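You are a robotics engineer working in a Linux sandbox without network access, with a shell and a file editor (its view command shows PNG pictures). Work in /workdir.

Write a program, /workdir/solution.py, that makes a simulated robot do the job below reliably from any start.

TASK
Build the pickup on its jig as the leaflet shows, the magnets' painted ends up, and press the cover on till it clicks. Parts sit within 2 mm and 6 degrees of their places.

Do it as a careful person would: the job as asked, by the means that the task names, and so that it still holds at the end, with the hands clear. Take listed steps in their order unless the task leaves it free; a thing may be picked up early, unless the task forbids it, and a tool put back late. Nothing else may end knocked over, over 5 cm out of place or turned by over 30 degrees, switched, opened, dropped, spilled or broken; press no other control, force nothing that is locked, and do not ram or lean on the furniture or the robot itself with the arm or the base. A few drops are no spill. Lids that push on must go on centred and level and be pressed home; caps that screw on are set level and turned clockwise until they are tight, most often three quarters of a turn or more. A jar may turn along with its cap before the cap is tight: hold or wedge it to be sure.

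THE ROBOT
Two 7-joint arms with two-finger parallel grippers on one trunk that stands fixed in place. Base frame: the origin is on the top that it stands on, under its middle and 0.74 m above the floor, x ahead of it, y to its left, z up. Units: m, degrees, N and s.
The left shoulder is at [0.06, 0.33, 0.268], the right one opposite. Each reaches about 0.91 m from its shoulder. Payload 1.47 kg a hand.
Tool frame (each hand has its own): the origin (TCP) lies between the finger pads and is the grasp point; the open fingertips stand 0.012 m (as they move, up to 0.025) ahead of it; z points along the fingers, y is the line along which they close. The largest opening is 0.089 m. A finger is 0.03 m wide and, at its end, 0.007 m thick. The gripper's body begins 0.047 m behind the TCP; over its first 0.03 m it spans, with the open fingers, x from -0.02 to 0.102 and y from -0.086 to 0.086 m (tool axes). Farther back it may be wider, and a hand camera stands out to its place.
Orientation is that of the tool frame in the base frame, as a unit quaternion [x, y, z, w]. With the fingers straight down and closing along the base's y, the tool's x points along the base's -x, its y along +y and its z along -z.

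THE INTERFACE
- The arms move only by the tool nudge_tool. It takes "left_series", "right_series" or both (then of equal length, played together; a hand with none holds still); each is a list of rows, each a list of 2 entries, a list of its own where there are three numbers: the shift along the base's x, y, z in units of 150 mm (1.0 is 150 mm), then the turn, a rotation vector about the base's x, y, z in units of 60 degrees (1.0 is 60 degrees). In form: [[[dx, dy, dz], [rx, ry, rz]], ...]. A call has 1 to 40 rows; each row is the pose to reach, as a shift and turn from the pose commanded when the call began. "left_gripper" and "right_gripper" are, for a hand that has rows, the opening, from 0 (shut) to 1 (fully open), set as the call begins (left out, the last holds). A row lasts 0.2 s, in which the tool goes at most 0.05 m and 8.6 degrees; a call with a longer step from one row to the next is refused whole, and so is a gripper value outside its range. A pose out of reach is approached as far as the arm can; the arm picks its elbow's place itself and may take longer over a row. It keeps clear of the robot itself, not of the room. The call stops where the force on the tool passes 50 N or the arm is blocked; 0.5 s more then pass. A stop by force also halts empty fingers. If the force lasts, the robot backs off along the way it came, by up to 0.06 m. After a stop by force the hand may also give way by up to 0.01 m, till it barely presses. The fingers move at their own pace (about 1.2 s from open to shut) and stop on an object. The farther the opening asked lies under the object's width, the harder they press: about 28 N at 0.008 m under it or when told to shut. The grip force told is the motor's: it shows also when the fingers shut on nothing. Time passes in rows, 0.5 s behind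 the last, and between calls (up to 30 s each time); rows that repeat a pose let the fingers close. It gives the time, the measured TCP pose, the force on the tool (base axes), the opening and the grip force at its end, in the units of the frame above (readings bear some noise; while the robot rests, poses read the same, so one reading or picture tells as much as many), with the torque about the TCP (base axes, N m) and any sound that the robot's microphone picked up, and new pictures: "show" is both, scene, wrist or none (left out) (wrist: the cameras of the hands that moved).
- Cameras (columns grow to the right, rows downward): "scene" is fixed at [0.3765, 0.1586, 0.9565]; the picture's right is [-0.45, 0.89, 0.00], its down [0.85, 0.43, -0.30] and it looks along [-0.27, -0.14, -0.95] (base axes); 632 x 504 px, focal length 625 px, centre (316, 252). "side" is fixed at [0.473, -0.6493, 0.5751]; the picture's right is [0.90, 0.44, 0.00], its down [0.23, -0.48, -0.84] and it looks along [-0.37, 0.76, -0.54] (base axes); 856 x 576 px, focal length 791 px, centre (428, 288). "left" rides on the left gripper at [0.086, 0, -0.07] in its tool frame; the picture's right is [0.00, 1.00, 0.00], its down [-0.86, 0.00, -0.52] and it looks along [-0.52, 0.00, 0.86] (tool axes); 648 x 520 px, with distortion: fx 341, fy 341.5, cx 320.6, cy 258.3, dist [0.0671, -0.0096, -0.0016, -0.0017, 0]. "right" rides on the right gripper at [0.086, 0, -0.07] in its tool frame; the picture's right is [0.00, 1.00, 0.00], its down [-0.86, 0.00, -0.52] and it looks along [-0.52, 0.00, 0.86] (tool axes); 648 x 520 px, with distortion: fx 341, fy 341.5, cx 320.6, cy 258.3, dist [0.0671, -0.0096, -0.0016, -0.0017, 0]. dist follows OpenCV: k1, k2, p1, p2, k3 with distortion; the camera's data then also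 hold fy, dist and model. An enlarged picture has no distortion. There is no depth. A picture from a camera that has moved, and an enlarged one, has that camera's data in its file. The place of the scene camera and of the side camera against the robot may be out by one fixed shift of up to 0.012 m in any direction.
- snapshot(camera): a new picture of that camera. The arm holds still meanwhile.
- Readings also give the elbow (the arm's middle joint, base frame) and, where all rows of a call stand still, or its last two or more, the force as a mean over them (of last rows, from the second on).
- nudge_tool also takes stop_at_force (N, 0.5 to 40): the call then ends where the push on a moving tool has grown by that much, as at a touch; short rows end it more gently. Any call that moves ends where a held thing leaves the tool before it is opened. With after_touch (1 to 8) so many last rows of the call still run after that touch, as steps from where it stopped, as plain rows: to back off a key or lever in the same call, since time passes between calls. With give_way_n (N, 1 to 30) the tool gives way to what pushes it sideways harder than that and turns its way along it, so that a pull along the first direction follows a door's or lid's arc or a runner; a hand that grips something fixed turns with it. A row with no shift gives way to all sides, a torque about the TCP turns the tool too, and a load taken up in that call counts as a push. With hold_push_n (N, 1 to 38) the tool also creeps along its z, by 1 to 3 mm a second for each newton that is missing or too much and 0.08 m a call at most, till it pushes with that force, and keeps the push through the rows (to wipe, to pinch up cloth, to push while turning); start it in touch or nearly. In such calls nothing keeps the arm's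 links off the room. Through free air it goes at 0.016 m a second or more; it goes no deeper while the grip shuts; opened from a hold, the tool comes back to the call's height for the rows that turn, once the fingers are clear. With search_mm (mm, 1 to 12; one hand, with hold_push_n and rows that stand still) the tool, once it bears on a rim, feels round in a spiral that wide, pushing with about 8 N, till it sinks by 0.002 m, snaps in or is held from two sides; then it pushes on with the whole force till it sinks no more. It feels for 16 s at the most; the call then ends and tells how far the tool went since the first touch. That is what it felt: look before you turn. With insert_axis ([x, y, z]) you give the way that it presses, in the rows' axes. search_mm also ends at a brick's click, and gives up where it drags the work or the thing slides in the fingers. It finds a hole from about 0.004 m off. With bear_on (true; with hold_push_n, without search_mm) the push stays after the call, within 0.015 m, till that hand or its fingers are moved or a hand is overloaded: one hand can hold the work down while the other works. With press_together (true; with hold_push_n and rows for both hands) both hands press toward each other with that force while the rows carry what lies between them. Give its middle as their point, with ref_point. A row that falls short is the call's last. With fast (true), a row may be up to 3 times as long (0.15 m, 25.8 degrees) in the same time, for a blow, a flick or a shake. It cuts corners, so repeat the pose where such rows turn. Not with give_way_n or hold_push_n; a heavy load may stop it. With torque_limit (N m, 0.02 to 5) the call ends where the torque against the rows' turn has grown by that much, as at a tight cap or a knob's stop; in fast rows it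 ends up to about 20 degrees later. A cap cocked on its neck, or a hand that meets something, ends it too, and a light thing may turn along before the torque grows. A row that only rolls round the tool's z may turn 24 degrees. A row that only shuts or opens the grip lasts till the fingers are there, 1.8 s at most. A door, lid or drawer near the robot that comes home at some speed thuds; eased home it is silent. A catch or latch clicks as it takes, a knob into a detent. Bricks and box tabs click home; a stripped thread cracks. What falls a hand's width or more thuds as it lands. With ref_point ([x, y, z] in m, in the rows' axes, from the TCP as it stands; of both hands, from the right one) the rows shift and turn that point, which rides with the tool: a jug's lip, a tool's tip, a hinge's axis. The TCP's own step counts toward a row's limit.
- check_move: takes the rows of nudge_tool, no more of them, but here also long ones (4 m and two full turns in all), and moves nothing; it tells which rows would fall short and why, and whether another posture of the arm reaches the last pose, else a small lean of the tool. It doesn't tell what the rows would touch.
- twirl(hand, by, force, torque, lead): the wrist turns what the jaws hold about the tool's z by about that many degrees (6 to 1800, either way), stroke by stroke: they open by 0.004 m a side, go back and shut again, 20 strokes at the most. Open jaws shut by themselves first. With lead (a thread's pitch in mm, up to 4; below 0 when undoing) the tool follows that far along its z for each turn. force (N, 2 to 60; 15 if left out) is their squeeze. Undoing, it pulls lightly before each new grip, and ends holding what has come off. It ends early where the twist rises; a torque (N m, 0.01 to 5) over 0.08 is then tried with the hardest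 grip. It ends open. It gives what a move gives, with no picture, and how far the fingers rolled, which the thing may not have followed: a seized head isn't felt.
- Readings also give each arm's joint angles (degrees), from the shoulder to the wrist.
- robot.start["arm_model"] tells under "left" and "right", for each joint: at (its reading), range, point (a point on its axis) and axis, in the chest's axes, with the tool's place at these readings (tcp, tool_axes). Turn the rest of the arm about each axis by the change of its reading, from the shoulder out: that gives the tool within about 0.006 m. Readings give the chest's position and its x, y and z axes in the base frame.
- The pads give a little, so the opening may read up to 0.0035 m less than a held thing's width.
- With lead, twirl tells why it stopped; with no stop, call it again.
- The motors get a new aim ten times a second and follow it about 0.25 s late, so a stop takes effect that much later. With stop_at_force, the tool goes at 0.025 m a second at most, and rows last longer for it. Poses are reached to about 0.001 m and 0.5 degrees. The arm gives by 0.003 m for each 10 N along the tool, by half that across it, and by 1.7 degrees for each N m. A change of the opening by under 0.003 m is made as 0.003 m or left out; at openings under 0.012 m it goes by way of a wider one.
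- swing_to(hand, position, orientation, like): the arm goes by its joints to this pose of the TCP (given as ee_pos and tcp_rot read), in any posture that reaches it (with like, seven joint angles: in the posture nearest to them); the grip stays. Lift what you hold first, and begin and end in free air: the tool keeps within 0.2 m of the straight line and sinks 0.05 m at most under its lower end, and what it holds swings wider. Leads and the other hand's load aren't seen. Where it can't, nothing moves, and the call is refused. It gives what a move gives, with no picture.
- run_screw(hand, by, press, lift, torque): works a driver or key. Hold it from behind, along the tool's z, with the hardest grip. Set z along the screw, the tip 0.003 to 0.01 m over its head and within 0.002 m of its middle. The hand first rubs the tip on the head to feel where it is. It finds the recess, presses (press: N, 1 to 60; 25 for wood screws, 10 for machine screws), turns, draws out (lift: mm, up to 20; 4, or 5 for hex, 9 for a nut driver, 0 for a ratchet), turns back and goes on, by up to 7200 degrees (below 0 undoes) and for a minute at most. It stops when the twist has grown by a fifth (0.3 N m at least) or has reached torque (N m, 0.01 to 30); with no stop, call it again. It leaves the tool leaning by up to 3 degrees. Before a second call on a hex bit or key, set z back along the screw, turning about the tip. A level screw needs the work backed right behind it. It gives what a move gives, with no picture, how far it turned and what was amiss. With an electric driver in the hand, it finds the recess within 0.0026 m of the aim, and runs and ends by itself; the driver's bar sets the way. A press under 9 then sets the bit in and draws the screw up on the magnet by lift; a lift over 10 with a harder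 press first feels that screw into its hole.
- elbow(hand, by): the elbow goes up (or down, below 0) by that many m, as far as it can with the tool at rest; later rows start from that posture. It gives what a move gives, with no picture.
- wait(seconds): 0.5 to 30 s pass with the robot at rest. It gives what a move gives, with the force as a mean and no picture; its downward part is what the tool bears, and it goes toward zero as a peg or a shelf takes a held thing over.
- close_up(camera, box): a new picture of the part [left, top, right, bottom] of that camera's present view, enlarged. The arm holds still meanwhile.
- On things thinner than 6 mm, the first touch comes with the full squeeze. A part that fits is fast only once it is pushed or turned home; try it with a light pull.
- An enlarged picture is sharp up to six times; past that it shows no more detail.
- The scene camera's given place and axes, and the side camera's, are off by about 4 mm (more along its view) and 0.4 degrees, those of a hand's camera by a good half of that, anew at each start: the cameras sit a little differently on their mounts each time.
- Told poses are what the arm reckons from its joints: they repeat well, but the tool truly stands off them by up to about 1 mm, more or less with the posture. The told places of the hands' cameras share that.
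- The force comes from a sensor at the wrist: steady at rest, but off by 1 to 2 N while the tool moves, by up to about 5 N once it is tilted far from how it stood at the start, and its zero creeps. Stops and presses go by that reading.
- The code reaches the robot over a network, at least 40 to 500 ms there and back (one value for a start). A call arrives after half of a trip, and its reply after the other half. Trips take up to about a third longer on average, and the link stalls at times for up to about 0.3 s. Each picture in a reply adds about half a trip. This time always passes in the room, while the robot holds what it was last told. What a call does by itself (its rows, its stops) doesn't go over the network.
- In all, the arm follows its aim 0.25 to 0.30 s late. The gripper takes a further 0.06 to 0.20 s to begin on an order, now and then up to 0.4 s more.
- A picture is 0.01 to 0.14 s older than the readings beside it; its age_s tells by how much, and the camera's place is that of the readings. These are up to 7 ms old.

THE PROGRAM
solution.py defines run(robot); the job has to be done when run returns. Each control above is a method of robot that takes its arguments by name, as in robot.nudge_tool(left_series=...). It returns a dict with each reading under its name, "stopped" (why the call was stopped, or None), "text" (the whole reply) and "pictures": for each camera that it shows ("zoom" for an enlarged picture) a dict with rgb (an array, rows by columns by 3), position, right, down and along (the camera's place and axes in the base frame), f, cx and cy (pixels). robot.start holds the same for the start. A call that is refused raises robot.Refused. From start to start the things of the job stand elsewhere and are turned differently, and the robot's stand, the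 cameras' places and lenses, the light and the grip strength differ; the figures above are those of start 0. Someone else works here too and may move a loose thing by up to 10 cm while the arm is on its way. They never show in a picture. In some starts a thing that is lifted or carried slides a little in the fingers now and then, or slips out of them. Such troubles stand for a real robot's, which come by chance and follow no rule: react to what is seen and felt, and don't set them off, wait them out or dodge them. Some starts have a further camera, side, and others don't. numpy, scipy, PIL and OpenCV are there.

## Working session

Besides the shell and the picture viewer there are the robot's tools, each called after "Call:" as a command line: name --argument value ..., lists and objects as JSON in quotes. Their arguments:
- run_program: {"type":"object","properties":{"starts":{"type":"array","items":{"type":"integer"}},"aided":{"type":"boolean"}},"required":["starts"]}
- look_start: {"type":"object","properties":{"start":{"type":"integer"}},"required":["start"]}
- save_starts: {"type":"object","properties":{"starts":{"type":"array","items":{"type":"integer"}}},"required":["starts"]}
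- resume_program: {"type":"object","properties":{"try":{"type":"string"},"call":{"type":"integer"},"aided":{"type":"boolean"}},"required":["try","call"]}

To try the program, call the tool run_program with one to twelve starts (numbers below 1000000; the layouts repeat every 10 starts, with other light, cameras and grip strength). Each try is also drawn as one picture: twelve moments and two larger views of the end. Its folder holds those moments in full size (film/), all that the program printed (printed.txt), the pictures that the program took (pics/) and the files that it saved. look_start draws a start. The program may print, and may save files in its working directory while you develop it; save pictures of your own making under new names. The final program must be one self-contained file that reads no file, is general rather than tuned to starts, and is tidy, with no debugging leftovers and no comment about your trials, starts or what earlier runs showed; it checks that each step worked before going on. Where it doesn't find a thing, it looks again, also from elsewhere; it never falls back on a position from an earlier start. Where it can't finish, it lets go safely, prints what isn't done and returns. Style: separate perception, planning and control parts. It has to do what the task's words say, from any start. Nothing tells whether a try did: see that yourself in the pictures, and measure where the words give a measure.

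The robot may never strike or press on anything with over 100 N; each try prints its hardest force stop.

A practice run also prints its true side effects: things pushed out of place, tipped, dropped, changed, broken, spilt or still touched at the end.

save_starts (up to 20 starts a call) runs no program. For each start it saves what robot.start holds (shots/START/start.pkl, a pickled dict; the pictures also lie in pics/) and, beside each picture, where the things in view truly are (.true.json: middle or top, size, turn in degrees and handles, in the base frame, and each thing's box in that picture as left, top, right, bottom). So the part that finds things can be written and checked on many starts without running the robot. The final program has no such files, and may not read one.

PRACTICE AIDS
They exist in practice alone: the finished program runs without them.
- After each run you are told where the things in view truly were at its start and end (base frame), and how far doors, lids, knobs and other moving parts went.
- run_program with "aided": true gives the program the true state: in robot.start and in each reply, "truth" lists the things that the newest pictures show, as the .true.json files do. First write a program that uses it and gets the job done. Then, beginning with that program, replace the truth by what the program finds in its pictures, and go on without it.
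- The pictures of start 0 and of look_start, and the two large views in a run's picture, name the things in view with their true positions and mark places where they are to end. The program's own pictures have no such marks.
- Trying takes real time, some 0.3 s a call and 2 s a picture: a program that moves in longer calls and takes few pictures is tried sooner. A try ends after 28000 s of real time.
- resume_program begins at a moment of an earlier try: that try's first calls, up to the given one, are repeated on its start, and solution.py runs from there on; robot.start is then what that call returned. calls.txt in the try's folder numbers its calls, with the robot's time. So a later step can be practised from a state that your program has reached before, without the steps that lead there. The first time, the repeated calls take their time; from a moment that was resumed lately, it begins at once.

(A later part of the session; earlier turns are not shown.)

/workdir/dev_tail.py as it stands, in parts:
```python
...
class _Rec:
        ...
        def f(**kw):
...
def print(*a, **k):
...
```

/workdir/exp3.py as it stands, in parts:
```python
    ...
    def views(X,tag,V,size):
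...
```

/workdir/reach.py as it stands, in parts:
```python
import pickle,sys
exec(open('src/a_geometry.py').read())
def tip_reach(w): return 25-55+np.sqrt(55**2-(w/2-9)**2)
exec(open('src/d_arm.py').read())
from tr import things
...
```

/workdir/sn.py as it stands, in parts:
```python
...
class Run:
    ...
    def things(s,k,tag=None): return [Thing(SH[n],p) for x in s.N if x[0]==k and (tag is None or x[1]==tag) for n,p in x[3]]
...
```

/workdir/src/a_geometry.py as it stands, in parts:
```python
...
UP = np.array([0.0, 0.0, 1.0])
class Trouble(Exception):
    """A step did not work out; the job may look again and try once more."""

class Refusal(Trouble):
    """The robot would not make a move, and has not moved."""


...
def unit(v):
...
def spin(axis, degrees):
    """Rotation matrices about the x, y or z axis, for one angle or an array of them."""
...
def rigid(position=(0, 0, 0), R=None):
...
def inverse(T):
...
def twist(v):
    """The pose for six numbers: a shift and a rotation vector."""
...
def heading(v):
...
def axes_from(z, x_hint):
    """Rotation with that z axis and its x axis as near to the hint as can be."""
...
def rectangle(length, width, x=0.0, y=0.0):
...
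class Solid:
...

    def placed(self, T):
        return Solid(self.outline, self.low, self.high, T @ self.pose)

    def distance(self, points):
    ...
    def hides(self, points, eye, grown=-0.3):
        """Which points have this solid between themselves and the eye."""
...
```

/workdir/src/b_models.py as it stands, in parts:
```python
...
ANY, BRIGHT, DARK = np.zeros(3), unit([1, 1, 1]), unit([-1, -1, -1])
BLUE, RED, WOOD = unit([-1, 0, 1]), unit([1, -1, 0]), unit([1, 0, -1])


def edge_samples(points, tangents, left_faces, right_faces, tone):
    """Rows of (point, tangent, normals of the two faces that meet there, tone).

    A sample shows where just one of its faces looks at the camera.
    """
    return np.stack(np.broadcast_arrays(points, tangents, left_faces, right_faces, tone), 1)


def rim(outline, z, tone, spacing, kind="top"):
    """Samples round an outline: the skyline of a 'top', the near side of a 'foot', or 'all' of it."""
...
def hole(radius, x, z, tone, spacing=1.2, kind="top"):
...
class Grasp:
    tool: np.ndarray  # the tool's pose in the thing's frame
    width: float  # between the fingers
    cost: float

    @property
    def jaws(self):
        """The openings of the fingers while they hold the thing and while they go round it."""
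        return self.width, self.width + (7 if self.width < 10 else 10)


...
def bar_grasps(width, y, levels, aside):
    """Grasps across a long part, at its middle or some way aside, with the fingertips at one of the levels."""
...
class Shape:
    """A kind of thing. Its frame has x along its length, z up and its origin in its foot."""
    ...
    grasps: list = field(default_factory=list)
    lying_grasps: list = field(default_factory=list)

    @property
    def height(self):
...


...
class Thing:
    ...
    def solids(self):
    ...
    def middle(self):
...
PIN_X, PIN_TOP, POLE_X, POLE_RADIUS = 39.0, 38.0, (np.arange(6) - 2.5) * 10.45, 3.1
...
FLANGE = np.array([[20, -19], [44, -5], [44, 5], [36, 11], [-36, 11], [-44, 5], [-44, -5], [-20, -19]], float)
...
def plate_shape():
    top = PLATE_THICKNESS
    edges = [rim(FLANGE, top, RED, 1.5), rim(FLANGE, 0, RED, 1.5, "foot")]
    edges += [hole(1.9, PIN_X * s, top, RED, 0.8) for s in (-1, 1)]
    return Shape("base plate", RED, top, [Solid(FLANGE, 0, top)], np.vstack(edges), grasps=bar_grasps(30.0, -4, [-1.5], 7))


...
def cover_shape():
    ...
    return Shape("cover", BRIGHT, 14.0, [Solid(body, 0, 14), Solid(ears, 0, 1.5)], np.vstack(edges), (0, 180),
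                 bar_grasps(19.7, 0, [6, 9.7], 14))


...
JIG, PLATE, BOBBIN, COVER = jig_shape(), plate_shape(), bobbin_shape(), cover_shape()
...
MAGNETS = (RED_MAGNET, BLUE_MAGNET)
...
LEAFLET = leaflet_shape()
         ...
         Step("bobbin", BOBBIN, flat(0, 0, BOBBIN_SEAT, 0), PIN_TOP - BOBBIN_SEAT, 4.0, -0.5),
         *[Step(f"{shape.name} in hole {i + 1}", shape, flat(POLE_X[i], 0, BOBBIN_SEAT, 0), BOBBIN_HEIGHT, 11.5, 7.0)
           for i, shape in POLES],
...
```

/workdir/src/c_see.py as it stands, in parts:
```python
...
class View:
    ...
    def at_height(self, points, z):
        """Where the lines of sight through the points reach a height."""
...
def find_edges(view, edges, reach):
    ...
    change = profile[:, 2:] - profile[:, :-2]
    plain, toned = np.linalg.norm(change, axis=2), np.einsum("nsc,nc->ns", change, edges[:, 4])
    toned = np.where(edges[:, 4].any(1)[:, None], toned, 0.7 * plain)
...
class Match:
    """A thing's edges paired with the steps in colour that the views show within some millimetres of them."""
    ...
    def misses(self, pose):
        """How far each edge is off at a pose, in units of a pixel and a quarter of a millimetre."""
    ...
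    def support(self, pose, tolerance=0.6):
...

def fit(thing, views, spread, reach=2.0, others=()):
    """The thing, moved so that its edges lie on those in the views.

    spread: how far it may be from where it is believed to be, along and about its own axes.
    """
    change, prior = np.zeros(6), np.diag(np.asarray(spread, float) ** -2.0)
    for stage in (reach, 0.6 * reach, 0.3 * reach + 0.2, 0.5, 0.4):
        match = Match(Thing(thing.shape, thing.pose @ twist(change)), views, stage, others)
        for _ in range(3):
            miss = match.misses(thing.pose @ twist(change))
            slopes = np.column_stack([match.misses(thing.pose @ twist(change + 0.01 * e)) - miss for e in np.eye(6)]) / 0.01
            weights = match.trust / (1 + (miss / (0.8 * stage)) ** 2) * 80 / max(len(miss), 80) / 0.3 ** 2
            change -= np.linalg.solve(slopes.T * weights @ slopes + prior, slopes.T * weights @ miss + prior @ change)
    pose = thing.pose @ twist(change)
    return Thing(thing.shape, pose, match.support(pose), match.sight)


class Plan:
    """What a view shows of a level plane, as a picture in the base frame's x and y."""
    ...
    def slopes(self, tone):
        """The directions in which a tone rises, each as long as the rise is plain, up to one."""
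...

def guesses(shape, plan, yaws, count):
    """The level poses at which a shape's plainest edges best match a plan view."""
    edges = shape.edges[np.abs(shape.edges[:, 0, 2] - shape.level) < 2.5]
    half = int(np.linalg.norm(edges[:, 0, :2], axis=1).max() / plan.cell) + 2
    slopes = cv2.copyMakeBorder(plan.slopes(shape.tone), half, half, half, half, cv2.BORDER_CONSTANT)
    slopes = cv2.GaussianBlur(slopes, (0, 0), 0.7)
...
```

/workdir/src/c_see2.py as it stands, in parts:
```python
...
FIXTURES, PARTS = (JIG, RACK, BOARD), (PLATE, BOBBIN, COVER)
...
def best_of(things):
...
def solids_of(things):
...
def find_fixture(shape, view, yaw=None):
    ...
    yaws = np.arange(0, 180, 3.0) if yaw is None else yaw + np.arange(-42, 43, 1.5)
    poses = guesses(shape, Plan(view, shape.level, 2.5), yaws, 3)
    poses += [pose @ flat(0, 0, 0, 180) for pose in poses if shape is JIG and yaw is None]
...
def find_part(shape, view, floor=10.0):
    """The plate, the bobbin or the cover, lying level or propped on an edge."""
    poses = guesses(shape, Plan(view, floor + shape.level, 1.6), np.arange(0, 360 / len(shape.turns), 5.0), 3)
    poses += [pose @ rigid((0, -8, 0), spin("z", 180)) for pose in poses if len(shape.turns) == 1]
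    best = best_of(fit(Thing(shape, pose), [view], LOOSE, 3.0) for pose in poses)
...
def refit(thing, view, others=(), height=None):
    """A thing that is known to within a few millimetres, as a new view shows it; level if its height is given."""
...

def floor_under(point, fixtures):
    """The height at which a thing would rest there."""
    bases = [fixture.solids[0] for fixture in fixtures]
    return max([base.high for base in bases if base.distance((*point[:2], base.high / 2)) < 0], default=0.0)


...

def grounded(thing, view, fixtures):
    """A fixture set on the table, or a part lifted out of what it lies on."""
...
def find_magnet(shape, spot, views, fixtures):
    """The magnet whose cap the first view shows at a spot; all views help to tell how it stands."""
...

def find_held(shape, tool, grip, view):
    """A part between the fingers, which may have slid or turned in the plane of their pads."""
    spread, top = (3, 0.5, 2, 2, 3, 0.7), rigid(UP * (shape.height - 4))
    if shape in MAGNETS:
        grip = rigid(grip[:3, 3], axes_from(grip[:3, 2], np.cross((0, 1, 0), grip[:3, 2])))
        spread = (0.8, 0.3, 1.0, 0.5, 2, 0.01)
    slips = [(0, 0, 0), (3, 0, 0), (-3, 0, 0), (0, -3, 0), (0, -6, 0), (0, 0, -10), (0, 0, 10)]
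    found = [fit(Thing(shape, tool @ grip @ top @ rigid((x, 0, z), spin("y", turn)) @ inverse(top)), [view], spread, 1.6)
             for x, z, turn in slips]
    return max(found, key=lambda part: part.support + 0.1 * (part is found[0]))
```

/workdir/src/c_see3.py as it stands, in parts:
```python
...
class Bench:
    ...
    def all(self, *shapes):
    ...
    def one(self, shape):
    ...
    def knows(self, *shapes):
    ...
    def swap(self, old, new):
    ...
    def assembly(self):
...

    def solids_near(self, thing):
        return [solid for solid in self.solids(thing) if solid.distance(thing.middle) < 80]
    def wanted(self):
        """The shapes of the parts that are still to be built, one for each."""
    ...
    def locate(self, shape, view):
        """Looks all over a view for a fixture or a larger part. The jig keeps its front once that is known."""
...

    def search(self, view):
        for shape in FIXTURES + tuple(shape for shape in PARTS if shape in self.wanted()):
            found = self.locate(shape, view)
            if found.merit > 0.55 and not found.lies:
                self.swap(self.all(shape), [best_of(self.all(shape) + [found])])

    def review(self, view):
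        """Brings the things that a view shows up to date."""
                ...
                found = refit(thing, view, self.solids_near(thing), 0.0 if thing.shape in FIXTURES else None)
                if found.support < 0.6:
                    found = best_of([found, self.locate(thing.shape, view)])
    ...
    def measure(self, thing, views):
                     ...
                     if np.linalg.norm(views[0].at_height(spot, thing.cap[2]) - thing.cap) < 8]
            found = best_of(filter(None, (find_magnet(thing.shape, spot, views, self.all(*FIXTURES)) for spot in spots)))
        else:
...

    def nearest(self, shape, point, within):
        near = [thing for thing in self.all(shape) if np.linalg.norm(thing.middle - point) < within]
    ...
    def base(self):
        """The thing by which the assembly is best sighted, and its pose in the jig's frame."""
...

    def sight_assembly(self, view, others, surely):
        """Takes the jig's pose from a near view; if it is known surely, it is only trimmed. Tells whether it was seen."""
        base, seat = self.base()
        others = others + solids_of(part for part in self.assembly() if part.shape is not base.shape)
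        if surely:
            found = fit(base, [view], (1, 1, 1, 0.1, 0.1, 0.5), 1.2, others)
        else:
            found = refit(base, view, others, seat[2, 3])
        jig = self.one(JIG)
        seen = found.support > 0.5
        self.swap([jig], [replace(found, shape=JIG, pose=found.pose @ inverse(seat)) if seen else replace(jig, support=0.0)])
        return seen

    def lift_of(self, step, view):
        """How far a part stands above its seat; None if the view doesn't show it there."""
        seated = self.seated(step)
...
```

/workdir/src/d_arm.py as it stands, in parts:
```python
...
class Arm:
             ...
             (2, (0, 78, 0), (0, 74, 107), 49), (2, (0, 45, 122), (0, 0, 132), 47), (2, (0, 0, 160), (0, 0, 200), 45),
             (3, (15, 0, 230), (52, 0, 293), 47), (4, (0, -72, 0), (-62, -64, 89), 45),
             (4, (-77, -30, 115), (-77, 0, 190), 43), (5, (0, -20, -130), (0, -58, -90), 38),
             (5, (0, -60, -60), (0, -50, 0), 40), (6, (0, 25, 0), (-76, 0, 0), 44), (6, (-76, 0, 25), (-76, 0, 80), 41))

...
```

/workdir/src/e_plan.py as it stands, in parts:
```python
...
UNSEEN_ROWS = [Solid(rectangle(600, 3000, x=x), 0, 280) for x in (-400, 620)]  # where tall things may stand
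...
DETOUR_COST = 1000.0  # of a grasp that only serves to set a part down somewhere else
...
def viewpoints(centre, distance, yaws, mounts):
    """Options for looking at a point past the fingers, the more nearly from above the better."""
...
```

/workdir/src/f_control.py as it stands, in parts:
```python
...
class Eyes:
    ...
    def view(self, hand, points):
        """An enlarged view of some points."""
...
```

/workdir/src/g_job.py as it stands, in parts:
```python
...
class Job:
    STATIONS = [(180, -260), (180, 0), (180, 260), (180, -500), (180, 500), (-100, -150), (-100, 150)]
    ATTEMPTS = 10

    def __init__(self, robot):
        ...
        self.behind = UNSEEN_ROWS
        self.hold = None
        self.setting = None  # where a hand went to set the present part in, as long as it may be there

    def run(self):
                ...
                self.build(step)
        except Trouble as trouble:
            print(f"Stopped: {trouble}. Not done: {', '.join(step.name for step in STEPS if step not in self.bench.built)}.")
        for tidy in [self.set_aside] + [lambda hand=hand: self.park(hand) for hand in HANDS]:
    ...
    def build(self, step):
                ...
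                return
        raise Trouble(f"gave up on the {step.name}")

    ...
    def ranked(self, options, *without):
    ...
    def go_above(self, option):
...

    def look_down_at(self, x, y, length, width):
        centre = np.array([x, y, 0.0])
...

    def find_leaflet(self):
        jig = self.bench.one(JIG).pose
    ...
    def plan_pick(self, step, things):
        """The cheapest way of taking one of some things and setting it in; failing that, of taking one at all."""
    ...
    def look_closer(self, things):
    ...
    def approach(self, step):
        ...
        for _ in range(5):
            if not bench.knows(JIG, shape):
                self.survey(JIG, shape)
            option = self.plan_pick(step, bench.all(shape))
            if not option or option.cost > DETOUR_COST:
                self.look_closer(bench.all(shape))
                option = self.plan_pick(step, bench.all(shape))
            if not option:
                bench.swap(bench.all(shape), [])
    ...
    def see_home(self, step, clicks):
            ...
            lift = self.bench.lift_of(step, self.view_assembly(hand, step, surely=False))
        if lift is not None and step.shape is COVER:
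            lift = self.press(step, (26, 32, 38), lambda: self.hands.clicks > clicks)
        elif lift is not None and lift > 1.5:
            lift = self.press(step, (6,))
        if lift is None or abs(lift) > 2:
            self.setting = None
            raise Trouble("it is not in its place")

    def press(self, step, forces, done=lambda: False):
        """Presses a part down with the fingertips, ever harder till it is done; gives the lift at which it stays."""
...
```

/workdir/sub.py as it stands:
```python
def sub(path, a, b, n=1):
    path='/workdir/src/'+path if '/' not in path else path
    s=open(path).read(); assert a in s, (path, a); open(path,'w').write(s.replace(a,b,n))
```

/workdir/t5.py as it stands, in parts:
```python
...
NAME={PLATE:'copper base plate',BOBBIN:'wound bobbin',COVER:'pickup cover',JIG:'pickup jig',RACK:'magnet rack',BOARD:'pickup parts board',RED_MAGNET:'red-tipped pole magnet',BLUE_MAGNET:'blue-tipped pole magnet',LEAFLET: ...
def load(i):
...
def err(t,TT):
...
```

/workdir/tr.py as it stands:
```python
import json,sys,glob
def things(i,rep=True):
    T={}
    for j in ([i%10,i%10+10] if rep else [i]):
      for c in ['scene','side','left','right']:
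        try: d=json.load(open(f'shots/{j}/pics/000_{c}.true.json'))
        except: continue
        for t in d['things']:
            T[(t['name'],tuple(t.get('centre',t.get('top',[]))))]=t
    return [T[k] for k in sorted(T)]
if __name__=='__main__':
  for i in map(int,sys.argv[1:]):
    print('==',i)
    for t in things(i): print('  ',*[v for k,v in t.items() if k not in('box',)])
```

View /workdir/pics/a.png

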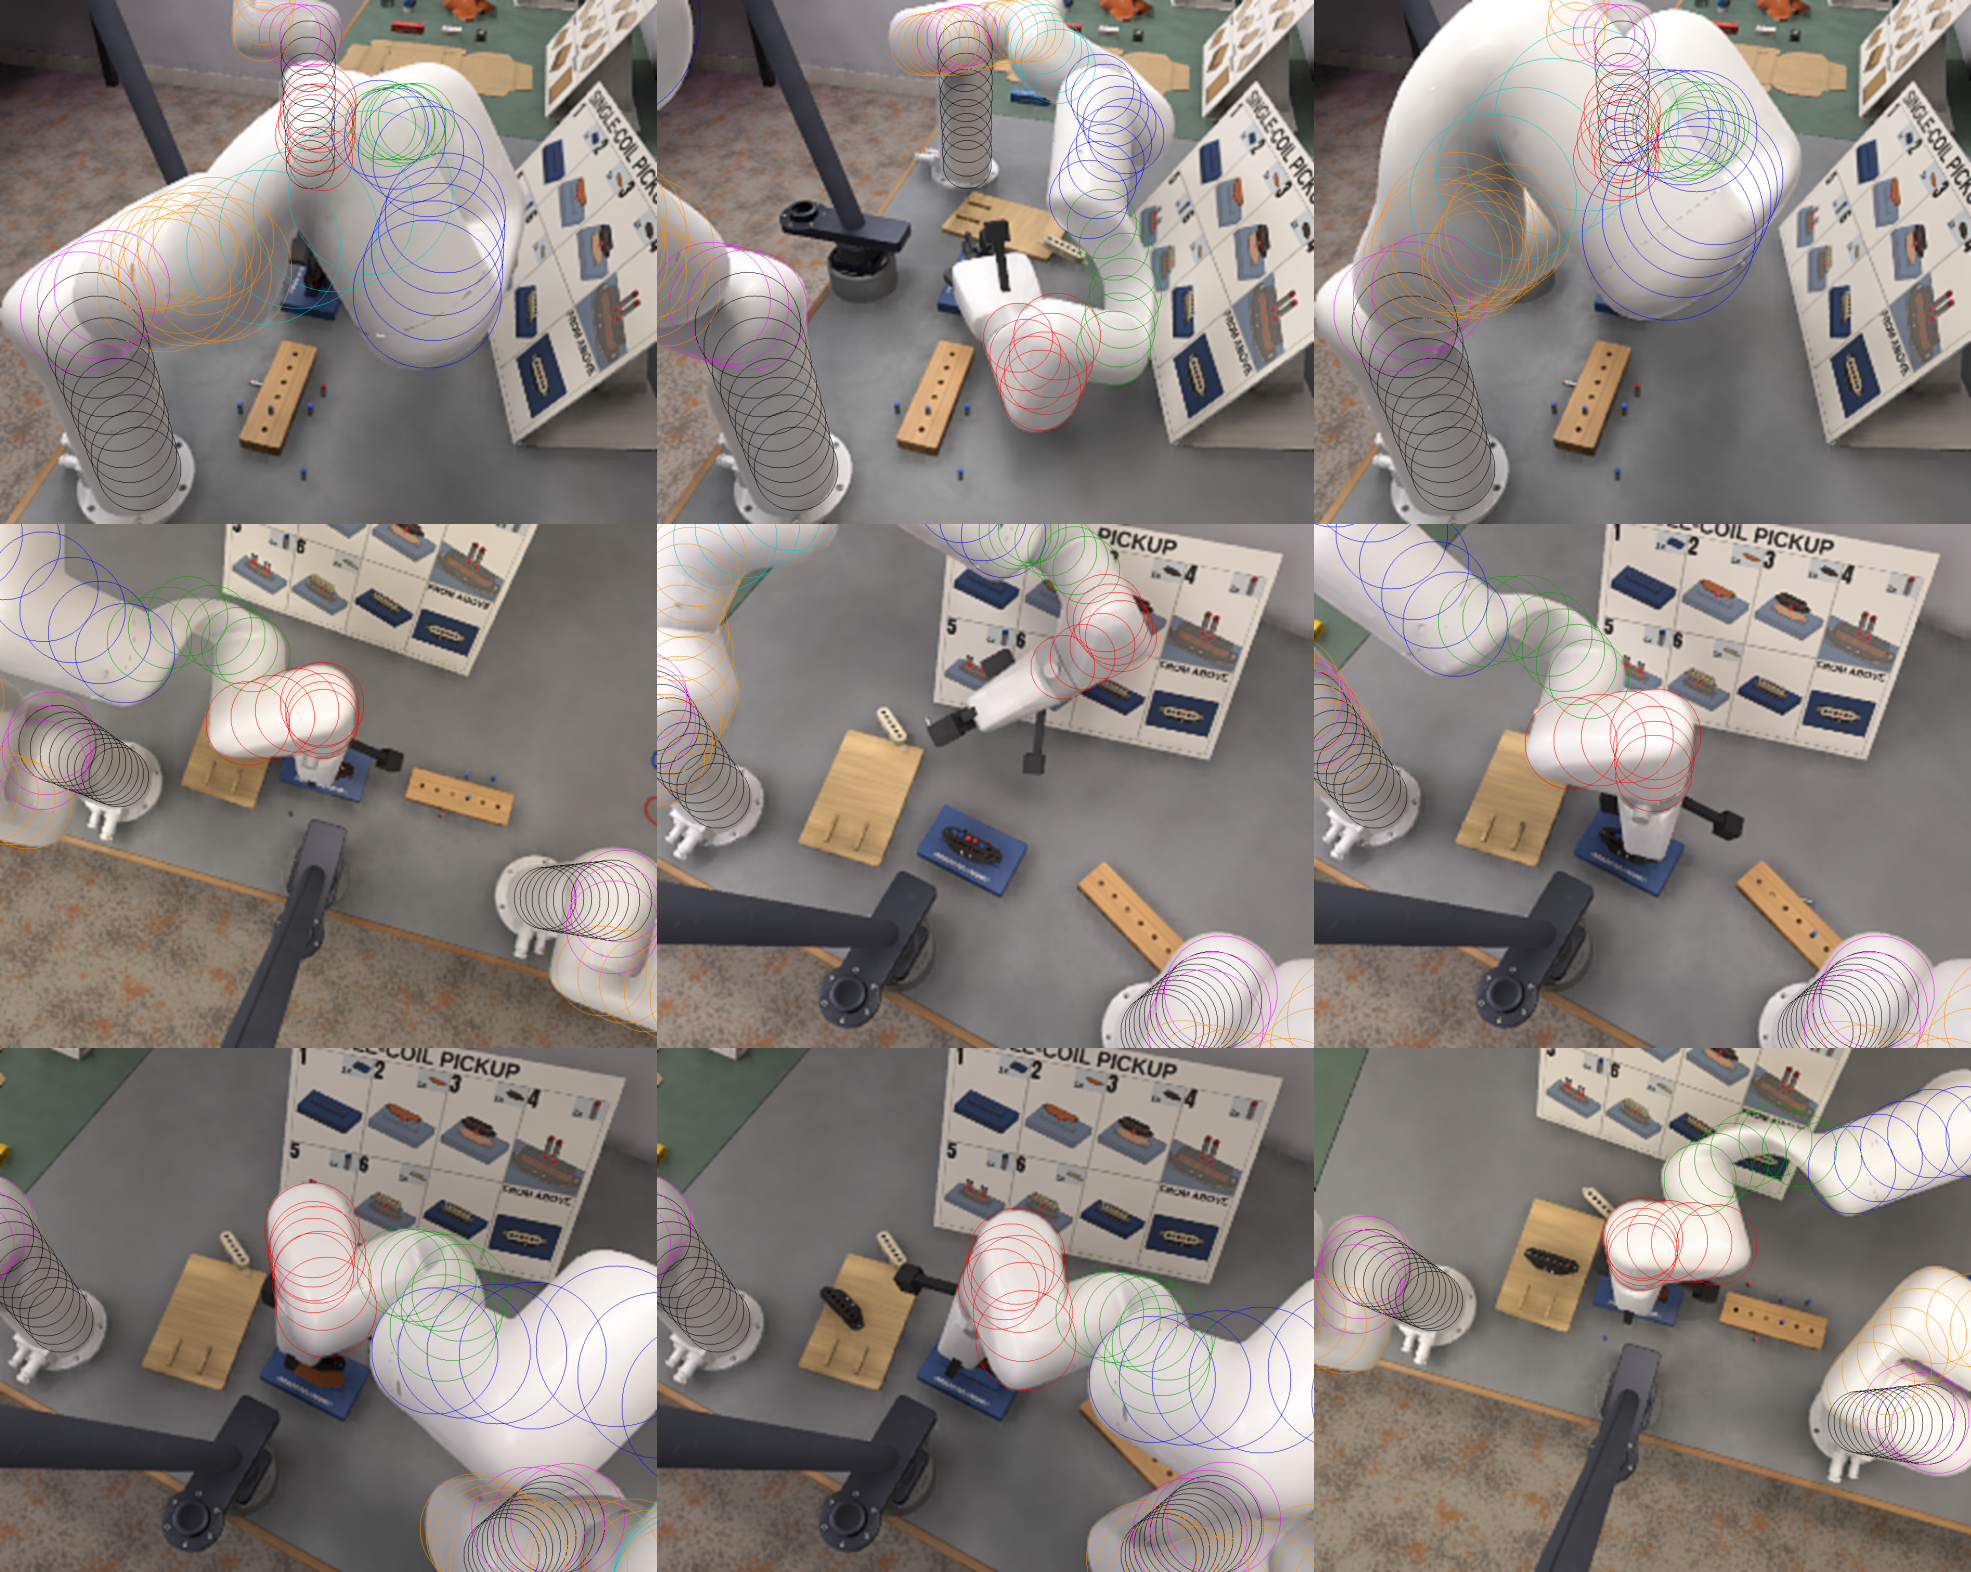

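```bash
cd /workdir; python3 - <<'E'
from sub import sub
sub('d_arm.py','''(4, (0, -72, 0), (-62, -64, 89), 45),
             (4, (-77, -30, 115), (-77, 0, 190), 43), (5''','''(4, (0, -72, 0), (-70, -72, 95), 46),
             (4, (-77, -40, 110), (-77, 0, 100), 45), (4, (-77, 0, 130), (-77, 0, 190), 43),
             (5''')
sub('d_arm.py','''(0, -58, -90), 38),
             (5, (0, -60, -60), (0, -50, 0), 40), (6,''','''(0, -58, -90), 38), (5, (0, -60, -60), (0, -50, 0), 40),
             (6,''')
# two tones
sub('b_models.py','''BLUE, RED, WOOD = unit([-1, 0, 1]), unit([1, -1, 0]), unit([1, 0, -1])
''','''BLUE, RED, WOOD = unit([-1, 0, 1]), unit([1, -1, 0]), unit([1, 0, -1])
COPPER = np.array([RED, BRIGHT])  # either, as it may catch the light
''')
sub('b_models.py','''normals of the two faces that meet there, tone).''','''normals of the two faces that meet there, tone, other tone).''')
sub('b_models.py','''left_faces, right_faces, tone), 1)''','''left_faces, right_faces, *np.broadcast_to(tone, (2, 3))), 1)''')
sub('b_models.py','''    edges = [rim(FLANGE, top, RED, 1.5), rim(FLANGE, 0, RED, 1.5, "foot")]
    edges += [hole(1.9, PIN_X * s, top, RED, 0.8) for s in (-1, 1)]
    return Shape("base plate", RED, top''','''    edges = [rim(FLANGE, top, COPPER, 1.5), rim(FLANGE, 0, COPPER, 1.5, "foot")]
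    edges += [hole(1.9, PIN_X * s, top, COPPER, 0.8) for s in (-1, 1)]
    return Shape("base plate", COPPER, top''')
sub('c_see.py','''np.einsum("nsc,nc->ns", change, edges[:, 4])''','''np.einsum("nsc,ntc->nst", change, edges[:, 4:]).max(2)''')
sub('c_see.py','''def guesses(shape, plan, yaws, count):
    """The level poses at which a shape's plainest edges best match a plan view."""''','''def guesses(shape, tone, plan, yaws, count):
    """The level poses at which a shape's plainest edges best match the steps of a tone in a plan view."""''')
sub('c_see.py','plan.slopes(shape.tone)','plan.slopes(tone)')
sub('c_see2.py','poses = guesses(shape, Plan(view, shape.level, 2.5), yaws, 3)','poses = guesses(shape, shape.tone, Plan(view, shape.level, 2.5), yaws, 3)')
sub('c_see2.py','''    poses = guesses(shape, Plan(view, floor + shape.level, 1.6), np.arange(0, 360 / len(shape.turns), 5.0), 3)
''','''    plan, yaws = Plan(view, floor + shape.level, 1.6), np.arange(0, 360 / len(shape.turns), 5.0)
    poses = [pose for tone in np.atleast_2d(shape.tone) for pose in guesses(shape, tone, plan, yaws, 3)]
''')
E
sed -n 1,12p t5.py; cat t6.py | head -30
```

```text
exec(open('/workdir/lib.py').read())
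from tr import things
M=pickle.load(open('mounts.pkl','rb'))
NAME={PLATE:'copper base plate',BOBBIN:'wound bobbin',COVER:'pickup cover',JIG:'pickup jig',RACK:'magnet rack',BOARD:'pickup parts board',RED_MAGNET:'red-tipped pole magnet',BLUE_MAGNET:'blue-tipped pole magnet',LEAFLET:'pickup leaflet'}
def load(i):
    S,sh=shots(f'runs/016_start{i}/rec.pkl'); V=[mkview(s,M[i,s[0]]) for s in sh]
    TT={}
    for s in sh:
        for t in s[4]:
            if 'yaw' in t: TT[t['name'],tuple(np.round(t['centre'],2))]=t
    return V,list(TT.values())
def err(t,TT):
exec(open('t5.py').read().split("if __name__")[0])
for i in map(int,sys.argv[1:]):
    V,TT=load(i); print('==',i); F={}
    for shape in (JIG,RACK,BOARD,PLATE,BOBBIN,COVER):
        t0=time.time(); f=find_fixture if shape in (JIG,RACK,BOARD) else find_part
        ts=[f(shape,v) for v in V[1:5]]; b=best_of(ts); F[shape]=b
        print(f'{shape.name:10s}',' '.join(f'{t.merit:.2f}'+('*' if np.linalg.norm(t.middle-b.middle)<8 else ' ') for t in ts),err(b,TT),round(time.time()-t0,1))
    t0=time.time(); y=heading(F[JIG].pose[:3,0]); b=find_fixture(LEAFLET,V[6],y+np.arange(-30,31,1.5)); print('leaflet',round(b.support,2),round(b.sight,2),err(b,TT),round(time.time()-t0,1))
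    for k,v in enumerate(V[1:5]):
      fx=[refit(F[s],v) if v.frames(F[s].middle) else F[s] for s in FIXTURES]
      for shape in MAGNETS:
        for spot in cap_spots(shape,v):
            t0=time.time(); m=find_magnet(shape,spot,[v],fx); print('  ',k,shape.name,spot.round(),m and f'{m.support:.2f} {m.sight:.2f} '+err(m,TT),round(time.time()-t0,1))
```

```bash
cd /workdir; python3 - <<'E'
from sub import sub
# fit with a pivot
sub('c_see.py','''def fit(thing, views, spread, reach=2.0, others=()):
    """The thing, moved so that its edges lie on those in the views.

    spread: how far it may be from where it is believed to be, along and about its own axes.
    """
    change, prior = np.zeros(6), np.diag(np.asarray(spread, float) ** -2.0)
    for stage in (reach, 0.6 * reach, 0.3 * reach + 0.2, 0.5, 0.4):
        match = Match(Thing(thing.shape, thing.pose @ twist(change)), views, stage, others)
        for _ in range(3):
            miss = match.misses(thing.pose @ twist(change))
            slopes = np.column_stack([match.misses(thing.pose @ twist(change + 0.01 * e)) - miss for e in np.eye(6)]) / 0.01
            weights = match.trust / (1 + (miss / (0.8 * stage)) ** 2) * 80 / max(len(miss), 80) / 0.3 ** 2
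            change -= np.linalg.solve(slopes.T * weights @ slopes + prior, slopes.T * weights @ miss + prior @ change)
    pose = thing.pose @ twist(change)
    return Thing(thing.shape, pose, match.support(pose), match.sight)
''','''def fit(thing, views, spread, reach=2.0, others=(), pivot=0.0):
    """The thing, moved so that its edges lie on those in the views.

    spread: how far it may be from where it is believed to be, along and about its own axes, which meet at the height pivot.
    """
    def pose(change):
        return thing.pose @ rigid(UP * pivot) @ twist(change) @ rigid(-UP * pivot)

    change, prior = np.zeros(6), np.diag(np.asarray(spread, float) ** -2.0)
    for stage in (reach, 0.6 * reach, 0.3 * reach + 0.2, 0.5, 0.4):
        match = Match(Thing(thing.shape, pose(change)), views, stage, others)
        for _ in range(3):
            miss = match.misses(pose(change))
            slopes = np.column_stack([match.misses(pose(change + 0.01 * e)) - miss for e in np.eye(6)]) / 0.01
            weights = match.trust / (1 + (miss / (0.8 * stage)) ** 2) * 80 / max(len(miss), 80) / 0.3 ** 2
            change -= np.linalg.solve(slopes.T * weights @ slopes + prior, slopes.T * weights @ miss + prior @ change)
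    return Thing(thing.shape, pose(change), match.support(pose(change)), match.sight)
''')
s=open('src/c_see2.py').read()
a=s.index('def find_held')
s=s[:a]+'''def find_held(shape, tool, grip, view):
    """A part between the fingers, which may have slid or turned in the plane of their pads."""
    spread, pivot = (3, 0.5, 2, 2, 3, 0.7), shape.height - 4
    slips = [(0, 0, 0), (0, -3, 0), (0, -6, 0), (0, 0, -10), (0, 0, 10), (3, 0, 0), (-3, 0, 0)]
    if shape in MAGNETS:
        # It is too small to show its distance, so it is taken to slide only along its axis.
        grip = rigid(grip[:3, 3], axes_from(grip[:3, 2], np.cross((0, 1, 0), grip[:3, 2])))
        spread, slips = (0.01, 0.3, 3, 0.5, 2, 0.01), slips[:5]
    starts = [tool @ grip @ rigid((x, 0, z + pivot), spin("y", turn)) @ rigid(-UP * pivot) for x, z, turn in slips]
    found = [fit(Thing(shape, pose), [view], spread, 1.6, pivot=pivot) for pose in starts]
    return max(found, key=lambda part: part.support + 0.1 * (part is found[0]))
'''
open('src/c_see2.py','w').write(s)
sub('c_see2.py','''def floor_under(point, fixtures):
    """The height at which a thing would rest there."""
    bases = [fixture.solids[0] for fixture in fixtures]
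    return max([base.high for base in bases if base.distance((*point[:2], base.high / 2)) < 0], default=0.0)
''','''def floor_under(point, ground):
    """The height at which a thing would rest there, on the table or on one of some level things."""
    return max([solid.top for solid in solids_of(ground) if solid.distance((*point[:2], solid.top - 0.8)) < 0], default=0.0)
''')
sub('a_geometry.py','''    def placed(self, T):''','''    @property
    def top(self):
        return self.pose[2, 3] + self.high

    def placed(self, T):''')
s=open('src/c_see2.py').read()
a=s.index('def grounded'); b=s.index('def find_held')
t=s[a:b].replace('fixtures','ground')
t=t.replace('''    nearest = min(ground, key=lambda fixture: fixture.solids[0].distance(spot), default=None)''','''    nearest = min(ground, key=lambda thing: thing.solids[0].distance(spot), default=None)''')
t=t.replace('''{0.0} | {fixture.shape.solids[0].high for fixture in ground}''','''{0.0} | {solid.top for solid in solids_of(ground) if solid.distance(view.at_height(spot, solid.top)) < 40}''')
open('src/c_see2.py','w').write(s[:a]+t+s[b:])
sub('b_models.py','BOBBIN_HEIGHT, 11.5, 7.0)','BOBBIN_HEIGHT, 10.5, 7.0)')
# bench
sub('c_see3.py','''    def solids_near(self, thing):''','''    def ground(self):
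        """The things on which a loose part may rest."""
        return self.all(*FIXTURES) + [part for part in self.assembly() if part.shape not in MAGNETS]

    def solids_near(self, thing):''')
sub('c_see3.py','''    def search(self, view):
        for shape in FIXTURES + tuple(shape for shape in PARTS if shape in self.wanted()):
            found = self.locate(shape, view)
            if found.merit > 0.55 and not found.lies:
                self.swap(self.all(shape), [best_of(self.all(shape) + [found])])
''','''    def is_real(self, thing, view):
        """Whether a thing shows well in a view, the right way up, and is no picture on the leaflet."""
        printed = any(solid.hides(view.at_height(thing.middle, 0)[None], view.eye)[0] for solid in solids_of(self.all(LEAFLET)))
        return thing.merit > 0.55 and not thing.lies and not printed

    def search(self, shapes, view):
        """Looks for the fixtures, or for those of the larger parts that are still to be built."""
        for shape in shapes:
            found = self.locate(shape, view) if shape in FIXTURES or shape in self.wanted() else None
            if found and self.is_real(found, view):
                self.swap(self.all(shape), [best_of(self.all(shape) + [found])])
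''')
sub('c_see3.py','''                if found.merit > 0.55 and not found.lies:
                    self.swap([thing], [grounded(found, view, self.all(*FIXTURES))])
        found = [find_magnet(shape, spot, [view], self.all(*FIXTURES))''','''                if self.is_real(found, view):
                    self.swap([thing], [grounded(found, view, self.ground())])
        found = [find_magnet(shape, spot, [view], self.ground())''')
sub('c_see3.py','views, self.all(*FIXTURES)) for spot','views, self.ground()) for spot')
s=open('src/c_see3.py').read()
a=s.index('    def sight_assembly'); b=s.index('    def lift_of')
s=s[:a]+'''    def sight_assembly(self, view, others, surely):
        """Takes the jig's pose from a near view; if it is known surely, it is only trimmed. False if it is not there."""
        jig, (base, seat) = self.one(JIG), self.base()
        others = others + solids_of(part for part in self.assembly() if part.shape is not base.shape)
        found = fit(base, [view], (1, 1, 1, 0.1, 0.1, 0.5), 1.2, others)
        in_sight = found.sight > 0.25
        if in_sight and not surely:
            found = refit(base, view, others, seat[2, 3])
        if found.support > 0.5:
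            self.swap([jig], [replace(found, shape=JIG, pose=found.pose @ inverse(seat))])
        elif in_sight:
            self.swap([jig], [replace(jig, support=0.0)])
        return self.knows(JIG)

'''+s[b:]
open('src/c_see3.py','w').write(s)
E
cat > t29.py <<'E'
exec(open('sn.py').read().split("if __name__")[0])
R=Run('021_start0')
for k in (8,15,17,22,26):
    v=R.view(k); t0=time.time(); f=find_part(PLATE,v); print(k,f.pose[:3,3],heading(f.pose[:3,0]),f.tilt,f.support,f.sight,time.time()-t0)
exec(open('t5.py').read().split("if __name__")[0])
for i in range(10):
    V,TT=load(i); ts=[find_part(PLATE,v) for v in V[1:5]]; b=best_of(ts)
    print(i,' '.join(f'{t.merit:.2f}'+('*' if np.linalg.norm(t.middle-b.middle)<8 else ' ') for t in ts),err(b,TT))
E
python3 t29.py
```

```text
8 [ 184.92 -177.61   21.57] 92.41590872253104 3.331587882145924 0.993421052631579 1.0 1.5561206340789795
15 [ 183.13 -175.73   18.12] 92.55063849022864 1.716661678430205 0.9868421052631579 1.0 1.5389361381530762
17 [105.63 137.78   7.15] 88.17230253997369 17.62471578525934 0.558181407633273 1.0 1.7371771335601807
22 [110.11 143.63  12.48] 90.911011774167 20.06093383461427 0.6134574804539368 1.0 2.8828210830688477
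26 [ 180.64 -660.11    2.78] 0.44792909398287145 45.494193639525754 0.6476618365778101 1.0 1.8242206573486328
0 1.00* 0.99* 0.99* 0.55  [ 1.  -1.8  2. ] yaw 0.4 tilt 3/0
1 0.58  1.00* 0.99* 0.68  [-2.6 -0.6  3.1] yaw 0.5 tilt 1/0
2 0.47  0.61  0.59  0.97* [4.7 0.5 0.5] yaw -0.3 tilt 3/0
3 0.56  0.97* 1.00* 0.99* [-2.   0.6  0.6] yaw 0.2 tilt 2/0
4 0.53  0.83* 0.66* 1.00* [ 2.  -1.2 -1.3] yaw -0.4 tilt 1/0
5 0.54  1.00* 1.00* 0.65  [-2.   0.1 -3.8] yaw -0.0 tilt 0/0
6 0.49  0.68* 0.60  0.99* [ 0.8  0.2 -2.4] yaw -0.3 tilt 1/0
7 0.53  0.95* 0.87* 0.99* [ 2.6 -2.  -0.7] yaw 0.3 tilt 2/0
8 0.52  1.00* 1.00* 0.67  [-1.7  0.8  0.5] yaw 0.3 tilt 1/0
9 0.54  0.99* 1.00* 0.88* [-1.8 -0.4  0.1] yaw 0.1 tilt 2/0
```

```bash
cd /workdir; cat > t29.py <<'E'
exec(open('t5.py').read().split("if __name__")[0])
res={s:([],[]) for s in FIXTURES+PARTS}
for i in map(int,sys.argv[1:]):
    V,TT=load(i)
    for shape in FIXTURES+PARTS:
        c=[np.array(t['centre'])*1e3 for t in TT if t['name']==NAME[shape]][0]
        for v in V[1:6]:
            t=(find_fixture if shape in FIXTURES else find_part)(shape,v)
            if t.lies: continue
            res[shape][int(np.linalg.norm(t.middle-c)<14)].append((round(t.support,2),round(t.sight,2)))
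for s,(bad,good) in res.items():
    print(s.name,'false',sorted(bad,key=lambda x:-x[0]*x[1]**.5)[:6],'\n    true',sorted(good)[:8])
E
(python3 t29.py 0 1 2 3 4 > o1.txt &  python3 t29.py 5 6 7 8 9 > o2.txt; wait); cat o1.txt o2.txt
```

```text
jig false [(0.26, 1.0), (0.32, 0.64), (0.24, 0.84), (0.22, 0.93), (0.2, 0.94), (0.19, 1.0)] 
    true [(0.71, 0.93), (0.71, 1.0), (0.73, 1.0), (0.74, 1.0), (0.74, 1.0), (0.75, 0.89), (0.77, 1.0), (0.8, 0.9)]
rack false [(0.91, 0.37), (0.47, 1.0), (0.65, 0.49), (0.45, 1.0), (0.68, 0.41), (0.5, 0.74)] 
    true [(0.62, 0.99), (0.64, 0.71), (0.65, 1.0), (0.99, 0.72), (0.99, 0.85), (0.99, 1.0), (0.99, 1.0), (1.0, 0.48)]
board false [(0.8, 0.42), (0.5, 1.0), (0.68, 0.51), (0.57, 0.51), (0.48, 0.67), (0.47, 0.68)] 
    true [(0.81, 1.0), (0.86, 0.65), (0.91, 0.68), (0.92, 1.0), (0.94, 0.7), (0.94, 1.0), (0.97, 0.5), (0.98, 1.0)]
base plate false [(0.69, 1.0), (0.68, 1.0), (0.61, 1.0), (0.61, 1.0), (0.6, 1.0), (0.59, 1.0)] 
    true [(0.96, 0.75), (0.97, 1.0), (0.97, 1.0), (0.99, 0.45), (0.99, 1.0), (0.99, 1.0), (0.99, 1.0), (0.99, 1.0)]
bobbin false [(0.44, 1.0), (0.43, 1.0), (0.42, 1.0), (0.38, 1.0), (0.37, 0.94), (0.35, 1.0)] 
    true [(0.62, 1.0), (0.73, 1.0), (0.74, 1.0), (0.82, 0.57), (0.82, 1.0), (0.83, 1.0), (0.83, 1.0), (0.87, 1.0)]
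cover false [(0.83, 1.0), (0.59, 1.0), (0.46, 1.0), (0.47, 0.76), (0.41, 0.94), (0.4, 0.78)] 
    true [(0.83, 1.0), (0.85, 1.0), (0.94, 1.0), (0.94, 1.0), (0.95, 1.0), (0.95, 1.0), (0.96, 1.0), (0.99, 0.98)]
jig false [(0.28, 1.0), (0.4, 0.43), (0.28, 0.83), (0.24, 0.94), (0.2, 1.0), (0.23, 0.69)] 
    true [(0.72, 0.89), (0.73, 1.0), (0.75, 1.0), (0.75, 1.0), (0.76, 1.0), (0.77, 1.0), (0.79, 0.54), (0.79, 0.89)]
rack false [(0.9, 0.4), (0.68, 0.67), (0.48, 1.0), (0.63, 0.57), (0.46, 1.0), (0.59, 0.59)] 
    true [(0.56, 0.37), (0.61, 0.67), (0.67, 1.0), (0.7, 0.93), (0.97, 1.0), (0.99, 1.0), (1.0, 0.73), (1.0, 0.85)]
board false [(0.79, 0.41), (0.66, 0.54), (0.48, 0.73), (0.65, 0.38), (0.48, 0.67), (0.37, 1.0)] 
    true [(0.9, 1.0), (0.92, 1.0), (0.93, 0.67), (0.95, 0.56), (0.96, 1.0), (0.97, 1.0), (0.97, 1.0), (0.98, 0.6)]
base plate false [(0.67, 1.0), (0.67, 1.0), (0.65, 1.0), (0.64, 0.93), (0.63, 0.95), (0.61, 1.0)] 
    true [(0.93, 0.54), (0.95, 1.0), (0.99, 1.0), (0.99, 1.0), (0.99, 1.0), (1.0, 0.76), (1.0, 0.77), (1.0, 1.0)]
bobbin false [(0.49, 1.0), (0.45, 1.0), (0.4, 1.0), (0.39, 1.0), (0.38, 1.0), (0.38, 1.0)] 
    true [(0.8, 1.0), (0.84, 1.0), (0.85, 1.0), (0.86, 1.0), (0.87, 0.86), (0.87, 1.0), (0.9, 1.0), (0.91, 0.89)]
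cover false [(0.81, 0.74), (0.72, 0.72), (0.68, 0.77), (0.7, 0.7), (0.54, 1.0), (0.41, 1.0)] 
    true [(0.87, 1.0), (0.94, 1.0), (0.94, 1.0), (0.95, 1.0), (0.97, 0.54), (0.97, 1.0), (0.98, 1.0), (0.98, 1.0)]
```

```bash
cd /workdir; cat > t29b.py <<'E'
exec(open('t5.py').read().split("if __name__")[0])
for i in map(int,sys.argv[1:]):
    V,TT=load(i)
    for shape in (COVER,):
        c=[np.array(t['centre'])*1e3 for t in TT if t['name']==NAME[shape]][0]
        for k,v in enumerate(V[1:6]):
            t=find_part(shape,v)
            if not t.lies and t.support>0.55 and np.linalg.norm(t.middle-c)>14: print(i,k,t.middle,c,round(t.tilt),round(t.support,2),round(t.sight,2))
E
(python3 t29b.py 0 1 2 3 4 > o1.txt &  python3 t29b.py 5 6 7 8 9 > o2.txt; wait); cat o1.txt o2.txt
```

```text
1 1 [240.74  31.77   2.83] [240.  25.  16.] 7 0.83 1.0
1 3 [118.28 454.61  30.28] [240.  25.  16.] 10 0.59 1.0
5 4 [231.7   57.21  -1.91] [241.  47.  16.] 23 0.81 0.74
6 4 [178.41 190.54  10.87] [280. 139.  14.] 15 0.7 0.7
9 3 [179.88  80.08  21.01] [310.  57.  12.] 32 0.72 0.72
9 4 [181.23  92.45  14.5 ] [310.  57.  12.] 11 0.68 0.77
```

```bash
cd /workdir; python3 - <<'E'
from sub import sub
sub('b_models.py','''    lying_grasps: list = field(default_factory=list)
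''','''    lying_grasps: list = field(default_factory=list)
    proof: float = 0.55  # the support that tells it from look-alikes
''')
sub('b_models.py','''np.vstack(edges), grasps=bar_grasps(30.0, -4, [-1.5], 7))''','''np.vstack(edges),
                 grasps=bar_grasps(30.0, -4, [-1.5], 7), proof=0.8)''')
sub('b_models.py','''bar_grasps(19.7, 0, [6, 9.7], 14))''','''bar_grasps(19.7, 0, [6, 9.7], 14), proof=0.75)''')
sub('c_see3.py','return thing.merit > 0.55 and not thing.lies and not printed','return thing.support > thing.shape.proof and thing.merit > 0.58 and not thing.lies and not printed')
sub('c_see3.py','if found.support < 0.6:','if found.support < thing.shape.proof + 0.05:')
sub('c_see3.py','''    def nearest(self, shape''','''    def candidates(self, step):
        """The things that may serve for a step. One that was left on the jig goes first, as it is in the way."""
        things, base = self.all(step.shape), self.one(JIG).solids[0]
        return [thing for thing in things if base.distance((*thing.middle[:2], 0)) <= 0] or things

    def nearest(self, shape''')
sub('a_geometry.py','''class Refusal(Trouble):''','''class Impasse(Exception):
    """The job cannot go on."""


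class Refusal(Trouble):''')
s=open('src/g_job.py').read()
a=s.index('    def look_down_at'); b=s.index('    def find_leaflet')
s=s[:a]+'''    def look_down_at(self, x, y, length, width, distance=480):
        centre = np.array([x, y, 0.0])
        for option in self.ranked(viewpoints(centre, distance, (0, 180), self.eyes.mounts)):
            self.go_above(option)
            return self.eyes.view(option.hand, centre + np.c_[rectangle(length, width), np.zeros(4)])
        return None

    def survey(self, *shapes):
        """Looks over the table; farther afield, and then from nearer by, as long as one of some shapes is missing."""
        bench, views = self.bench, []
        for count, (x, y, distance) in enumerate(self.STATIONS):
            views += filter(None, [self.look_down_at(x, y, 0.77 * distance, 0.96 * distance, distance)])
            if count < 2:
                continue
            for view in views:
                bench.search(FIXTURES, view)
            if bench.all(JIG) and self.behind is UNSEEN_ROWS:
                self.find_leaflet()
            for view in views:
                bench.search(PARTS, view)
            while views:
                bench.review(views.pop())
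            if bench.knows(*shapes):
                self.astray = False
                return
        raise Impasse(f"the {next(shape.name for shape in shapes if not bench.knows(shape))} is nowhere to be seen")

'''+s[b:]
s=s.replace('''    STATIONS = [(180, -260), (180, 0), (180, 260), (180, -500), (180, 500), (-100, -150), (-100, 150)]
''','''    STATIONS = [(180, y, 480) for y in (-260, 0, 260, -500, 500)] + [(-100, y, 480) for y in (-150, 150)]
    STATIONS += [(x, y, 330) for x in (100, 280) for y in (-330, -110, 110, 330)]
''')
s=s.replace('''        self.setting = None  # where''','''        self.astray = False  # whether a part has got away since the table was looked over
        self.setting = None  # where''')
s=s.replace('''        except Trouble as trouble:
            print(f"Stopped''','''        except (Trouble, Impasse) as trouble:
            print(f"Stopped''')
s=s.replace('raise Trouble(f"gave up','raise Impasse(f"gave up')
s=s.replace('''                else:
                    self.hold = None
''','''                elif self.hold:
                    self.hold, self.astray = None, True
''')
s=s.replace('''            if not bench.knows(JIG, shape):
                self.survey(JIG, shape)
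            option = self.plan_pick(step, bench.all(shape))
            if not option or option.cost > DETOUR_COST:
                self.look_closer(bench.all(shape))
                option = self.plan_pick(step, bench.all(shape))
''','''            if self.astray or not bench.knows(JIG, shape):
                self.survey(JIG, shape)
            option = self.plan_pick(step, bench.candidates(step))
            if not option or option.cost > DETOUR_COST:
                self.look_closer(bench.candidates(step))
                option = self.plan_pick(step, bench.candidates(step)) or self.plan_pick(step, bench.all(shape))
''')
s=s.replace('''        if lift is not None and step.shape is COVER:
            lift = self.press(step, (26, 32, 38), lambda: self.hands.clicks > clicks)
        elif lift is not None and lift > 1.5:
            lift = self.press(step, (6,))
        if lift is None or abs(lift) > 2:
            self.setting = None
''','''        if lift is not None and lift < step.caught + 2:
            if step.shape is COVER:
                lift = self.press(step, (26, 32, 38), lambda: self.hands.clicks > clicks)
            elif lift > 1.5:
                lift = self.press(step, (6,))
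        if lift is None or abs(lift) > 2:
            self.setting, self.astray = None, True
''')
open('src/g_job.py','w').write(s)
E
(python3 t24.py 0 1 2 3 4 > o1.txt &  python3 t24.py 5 6 7 8 9 > o2.txt; wait); cat o1.txt o2.txt
```

```text
0 base:l c142 l11 g14 | bobb:l c149 l44 g70 ko12 | red :r c48 l0 g0 | red :r c38 l0 g5 | blue:r c48 l0 g0 7s | blue:r c59 l0 g0 7s | blue:r c51 l0 g5 ko15 | blue:r c90 l15 g28 ko18 | NONE cover [(array([  27., -142.,    7.]), False)]
1 base:r c123 l37 g26 | bobb:l c34 l2 g0 | red :l c45 l27 g27 ko19 | red :r c99 l27 g27 ko13 | blue:r c73 l0 g14 4s | blue:r c60 l15 g17 ko15 | blue:r c60 l0 g14 | blue:l c77 l27 g40 ko12 | cove:l c50 l7 g0
2 base:r c77 l11 g14 | bobb:r c48 l1 g0 | red :l c44 l0 g5 | red :l c52 l15 g28 | blue:l c39 l0 g0 | blue:l c45 l0 g5 | blue:l c29 l0 g0 | blue:l c45 l0 g5 | cove:l c61 l4 g14
3 base:r c63 l13 g14 | bobb:r c38 l0 g0 | red :l c48 l0 g14 | red :l c46 l27 g27 ko19 | blue:l c50 l0 g5 ko16 5s | blue:l c42 l0 g5 4s | blue:l c27 l0 g0 | blue:l c67 l27 g27 | cove:r c67 l32 g22
4 base:r c84 l1 g0 | bobb:r c32 l0 g0 | red :l c33 l0 g0 | red :l c44 l0 g5 | blue:l c45 l0 g5 5s | blue:l c40 l0 g5 4s | blue:l c47 l0 g5 3s | blue:r c72 l27 g27 4s | cove:l c74 l13 g22
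5 base:r c112 l24 g14 | bobb:r c45 l1 g0 | red :l c66 l0 g14 | red :r c63 l0 g14 | blue:l c43 l0 g0 | blue:l c57 l27 g16 ko16 | blue:r c168 l27 g40 ko5 | blue:r c262 l40 g69 ko3 | cove:r c52 l14 g7
6 base:r c82 l1 g0 | bobb:r c45 l0 g0 | red :l c33 l0 g0 | red :l c82 l0 g0 LYING yaw120 [102.  87. -69.  65.  27. 153. 132.] | blue:l c65 l0 g5 5s | blue:l c45 l0 g5 | blue:l c35 l0 g5 | blue:l c41 l0 g5 ko15 | cove:l c46 l8 g0
7 base:r c71 l2 g0 | bobb:r c40 l1 g0 | red :l c32 l0 g0 | red :l c23 l0 g0 | blue:l c34 l0 g0 | blue:l c59 l15 g17 ko11 | blue:l c75 l0 g14 | blue:l c1074 l0 g50 LYING yaw88 [72. 35.  3. 86. -2. 59. 54.] | cove:r c69 l10 g7
8 base:r c118 l37 g42 | bobb:l c37 l1 g0 | red :l c29 l15 g11 | red :r c79 l0 g14 | blue:l c37 l0 g5 4s | blue:l c45 l0 g0 | blue:l c58 l27 g27 ko19 | blue:r c77 l27 g27 ko13 | cove:l c47 l1 g0
9 base:r c72 l13 g14 | bobb:r c21 l1 g0 | red :l c31 l0 g0 | red :l c44 l0 g14 ko15 | blue:l c57 l0 g14 | blue:l c63 l27 g27 ko17 | blue:l c72 l27 g44 ko13 | blue:l c104 l27 g27 ko7 | cove:l c56 l6 g14
```

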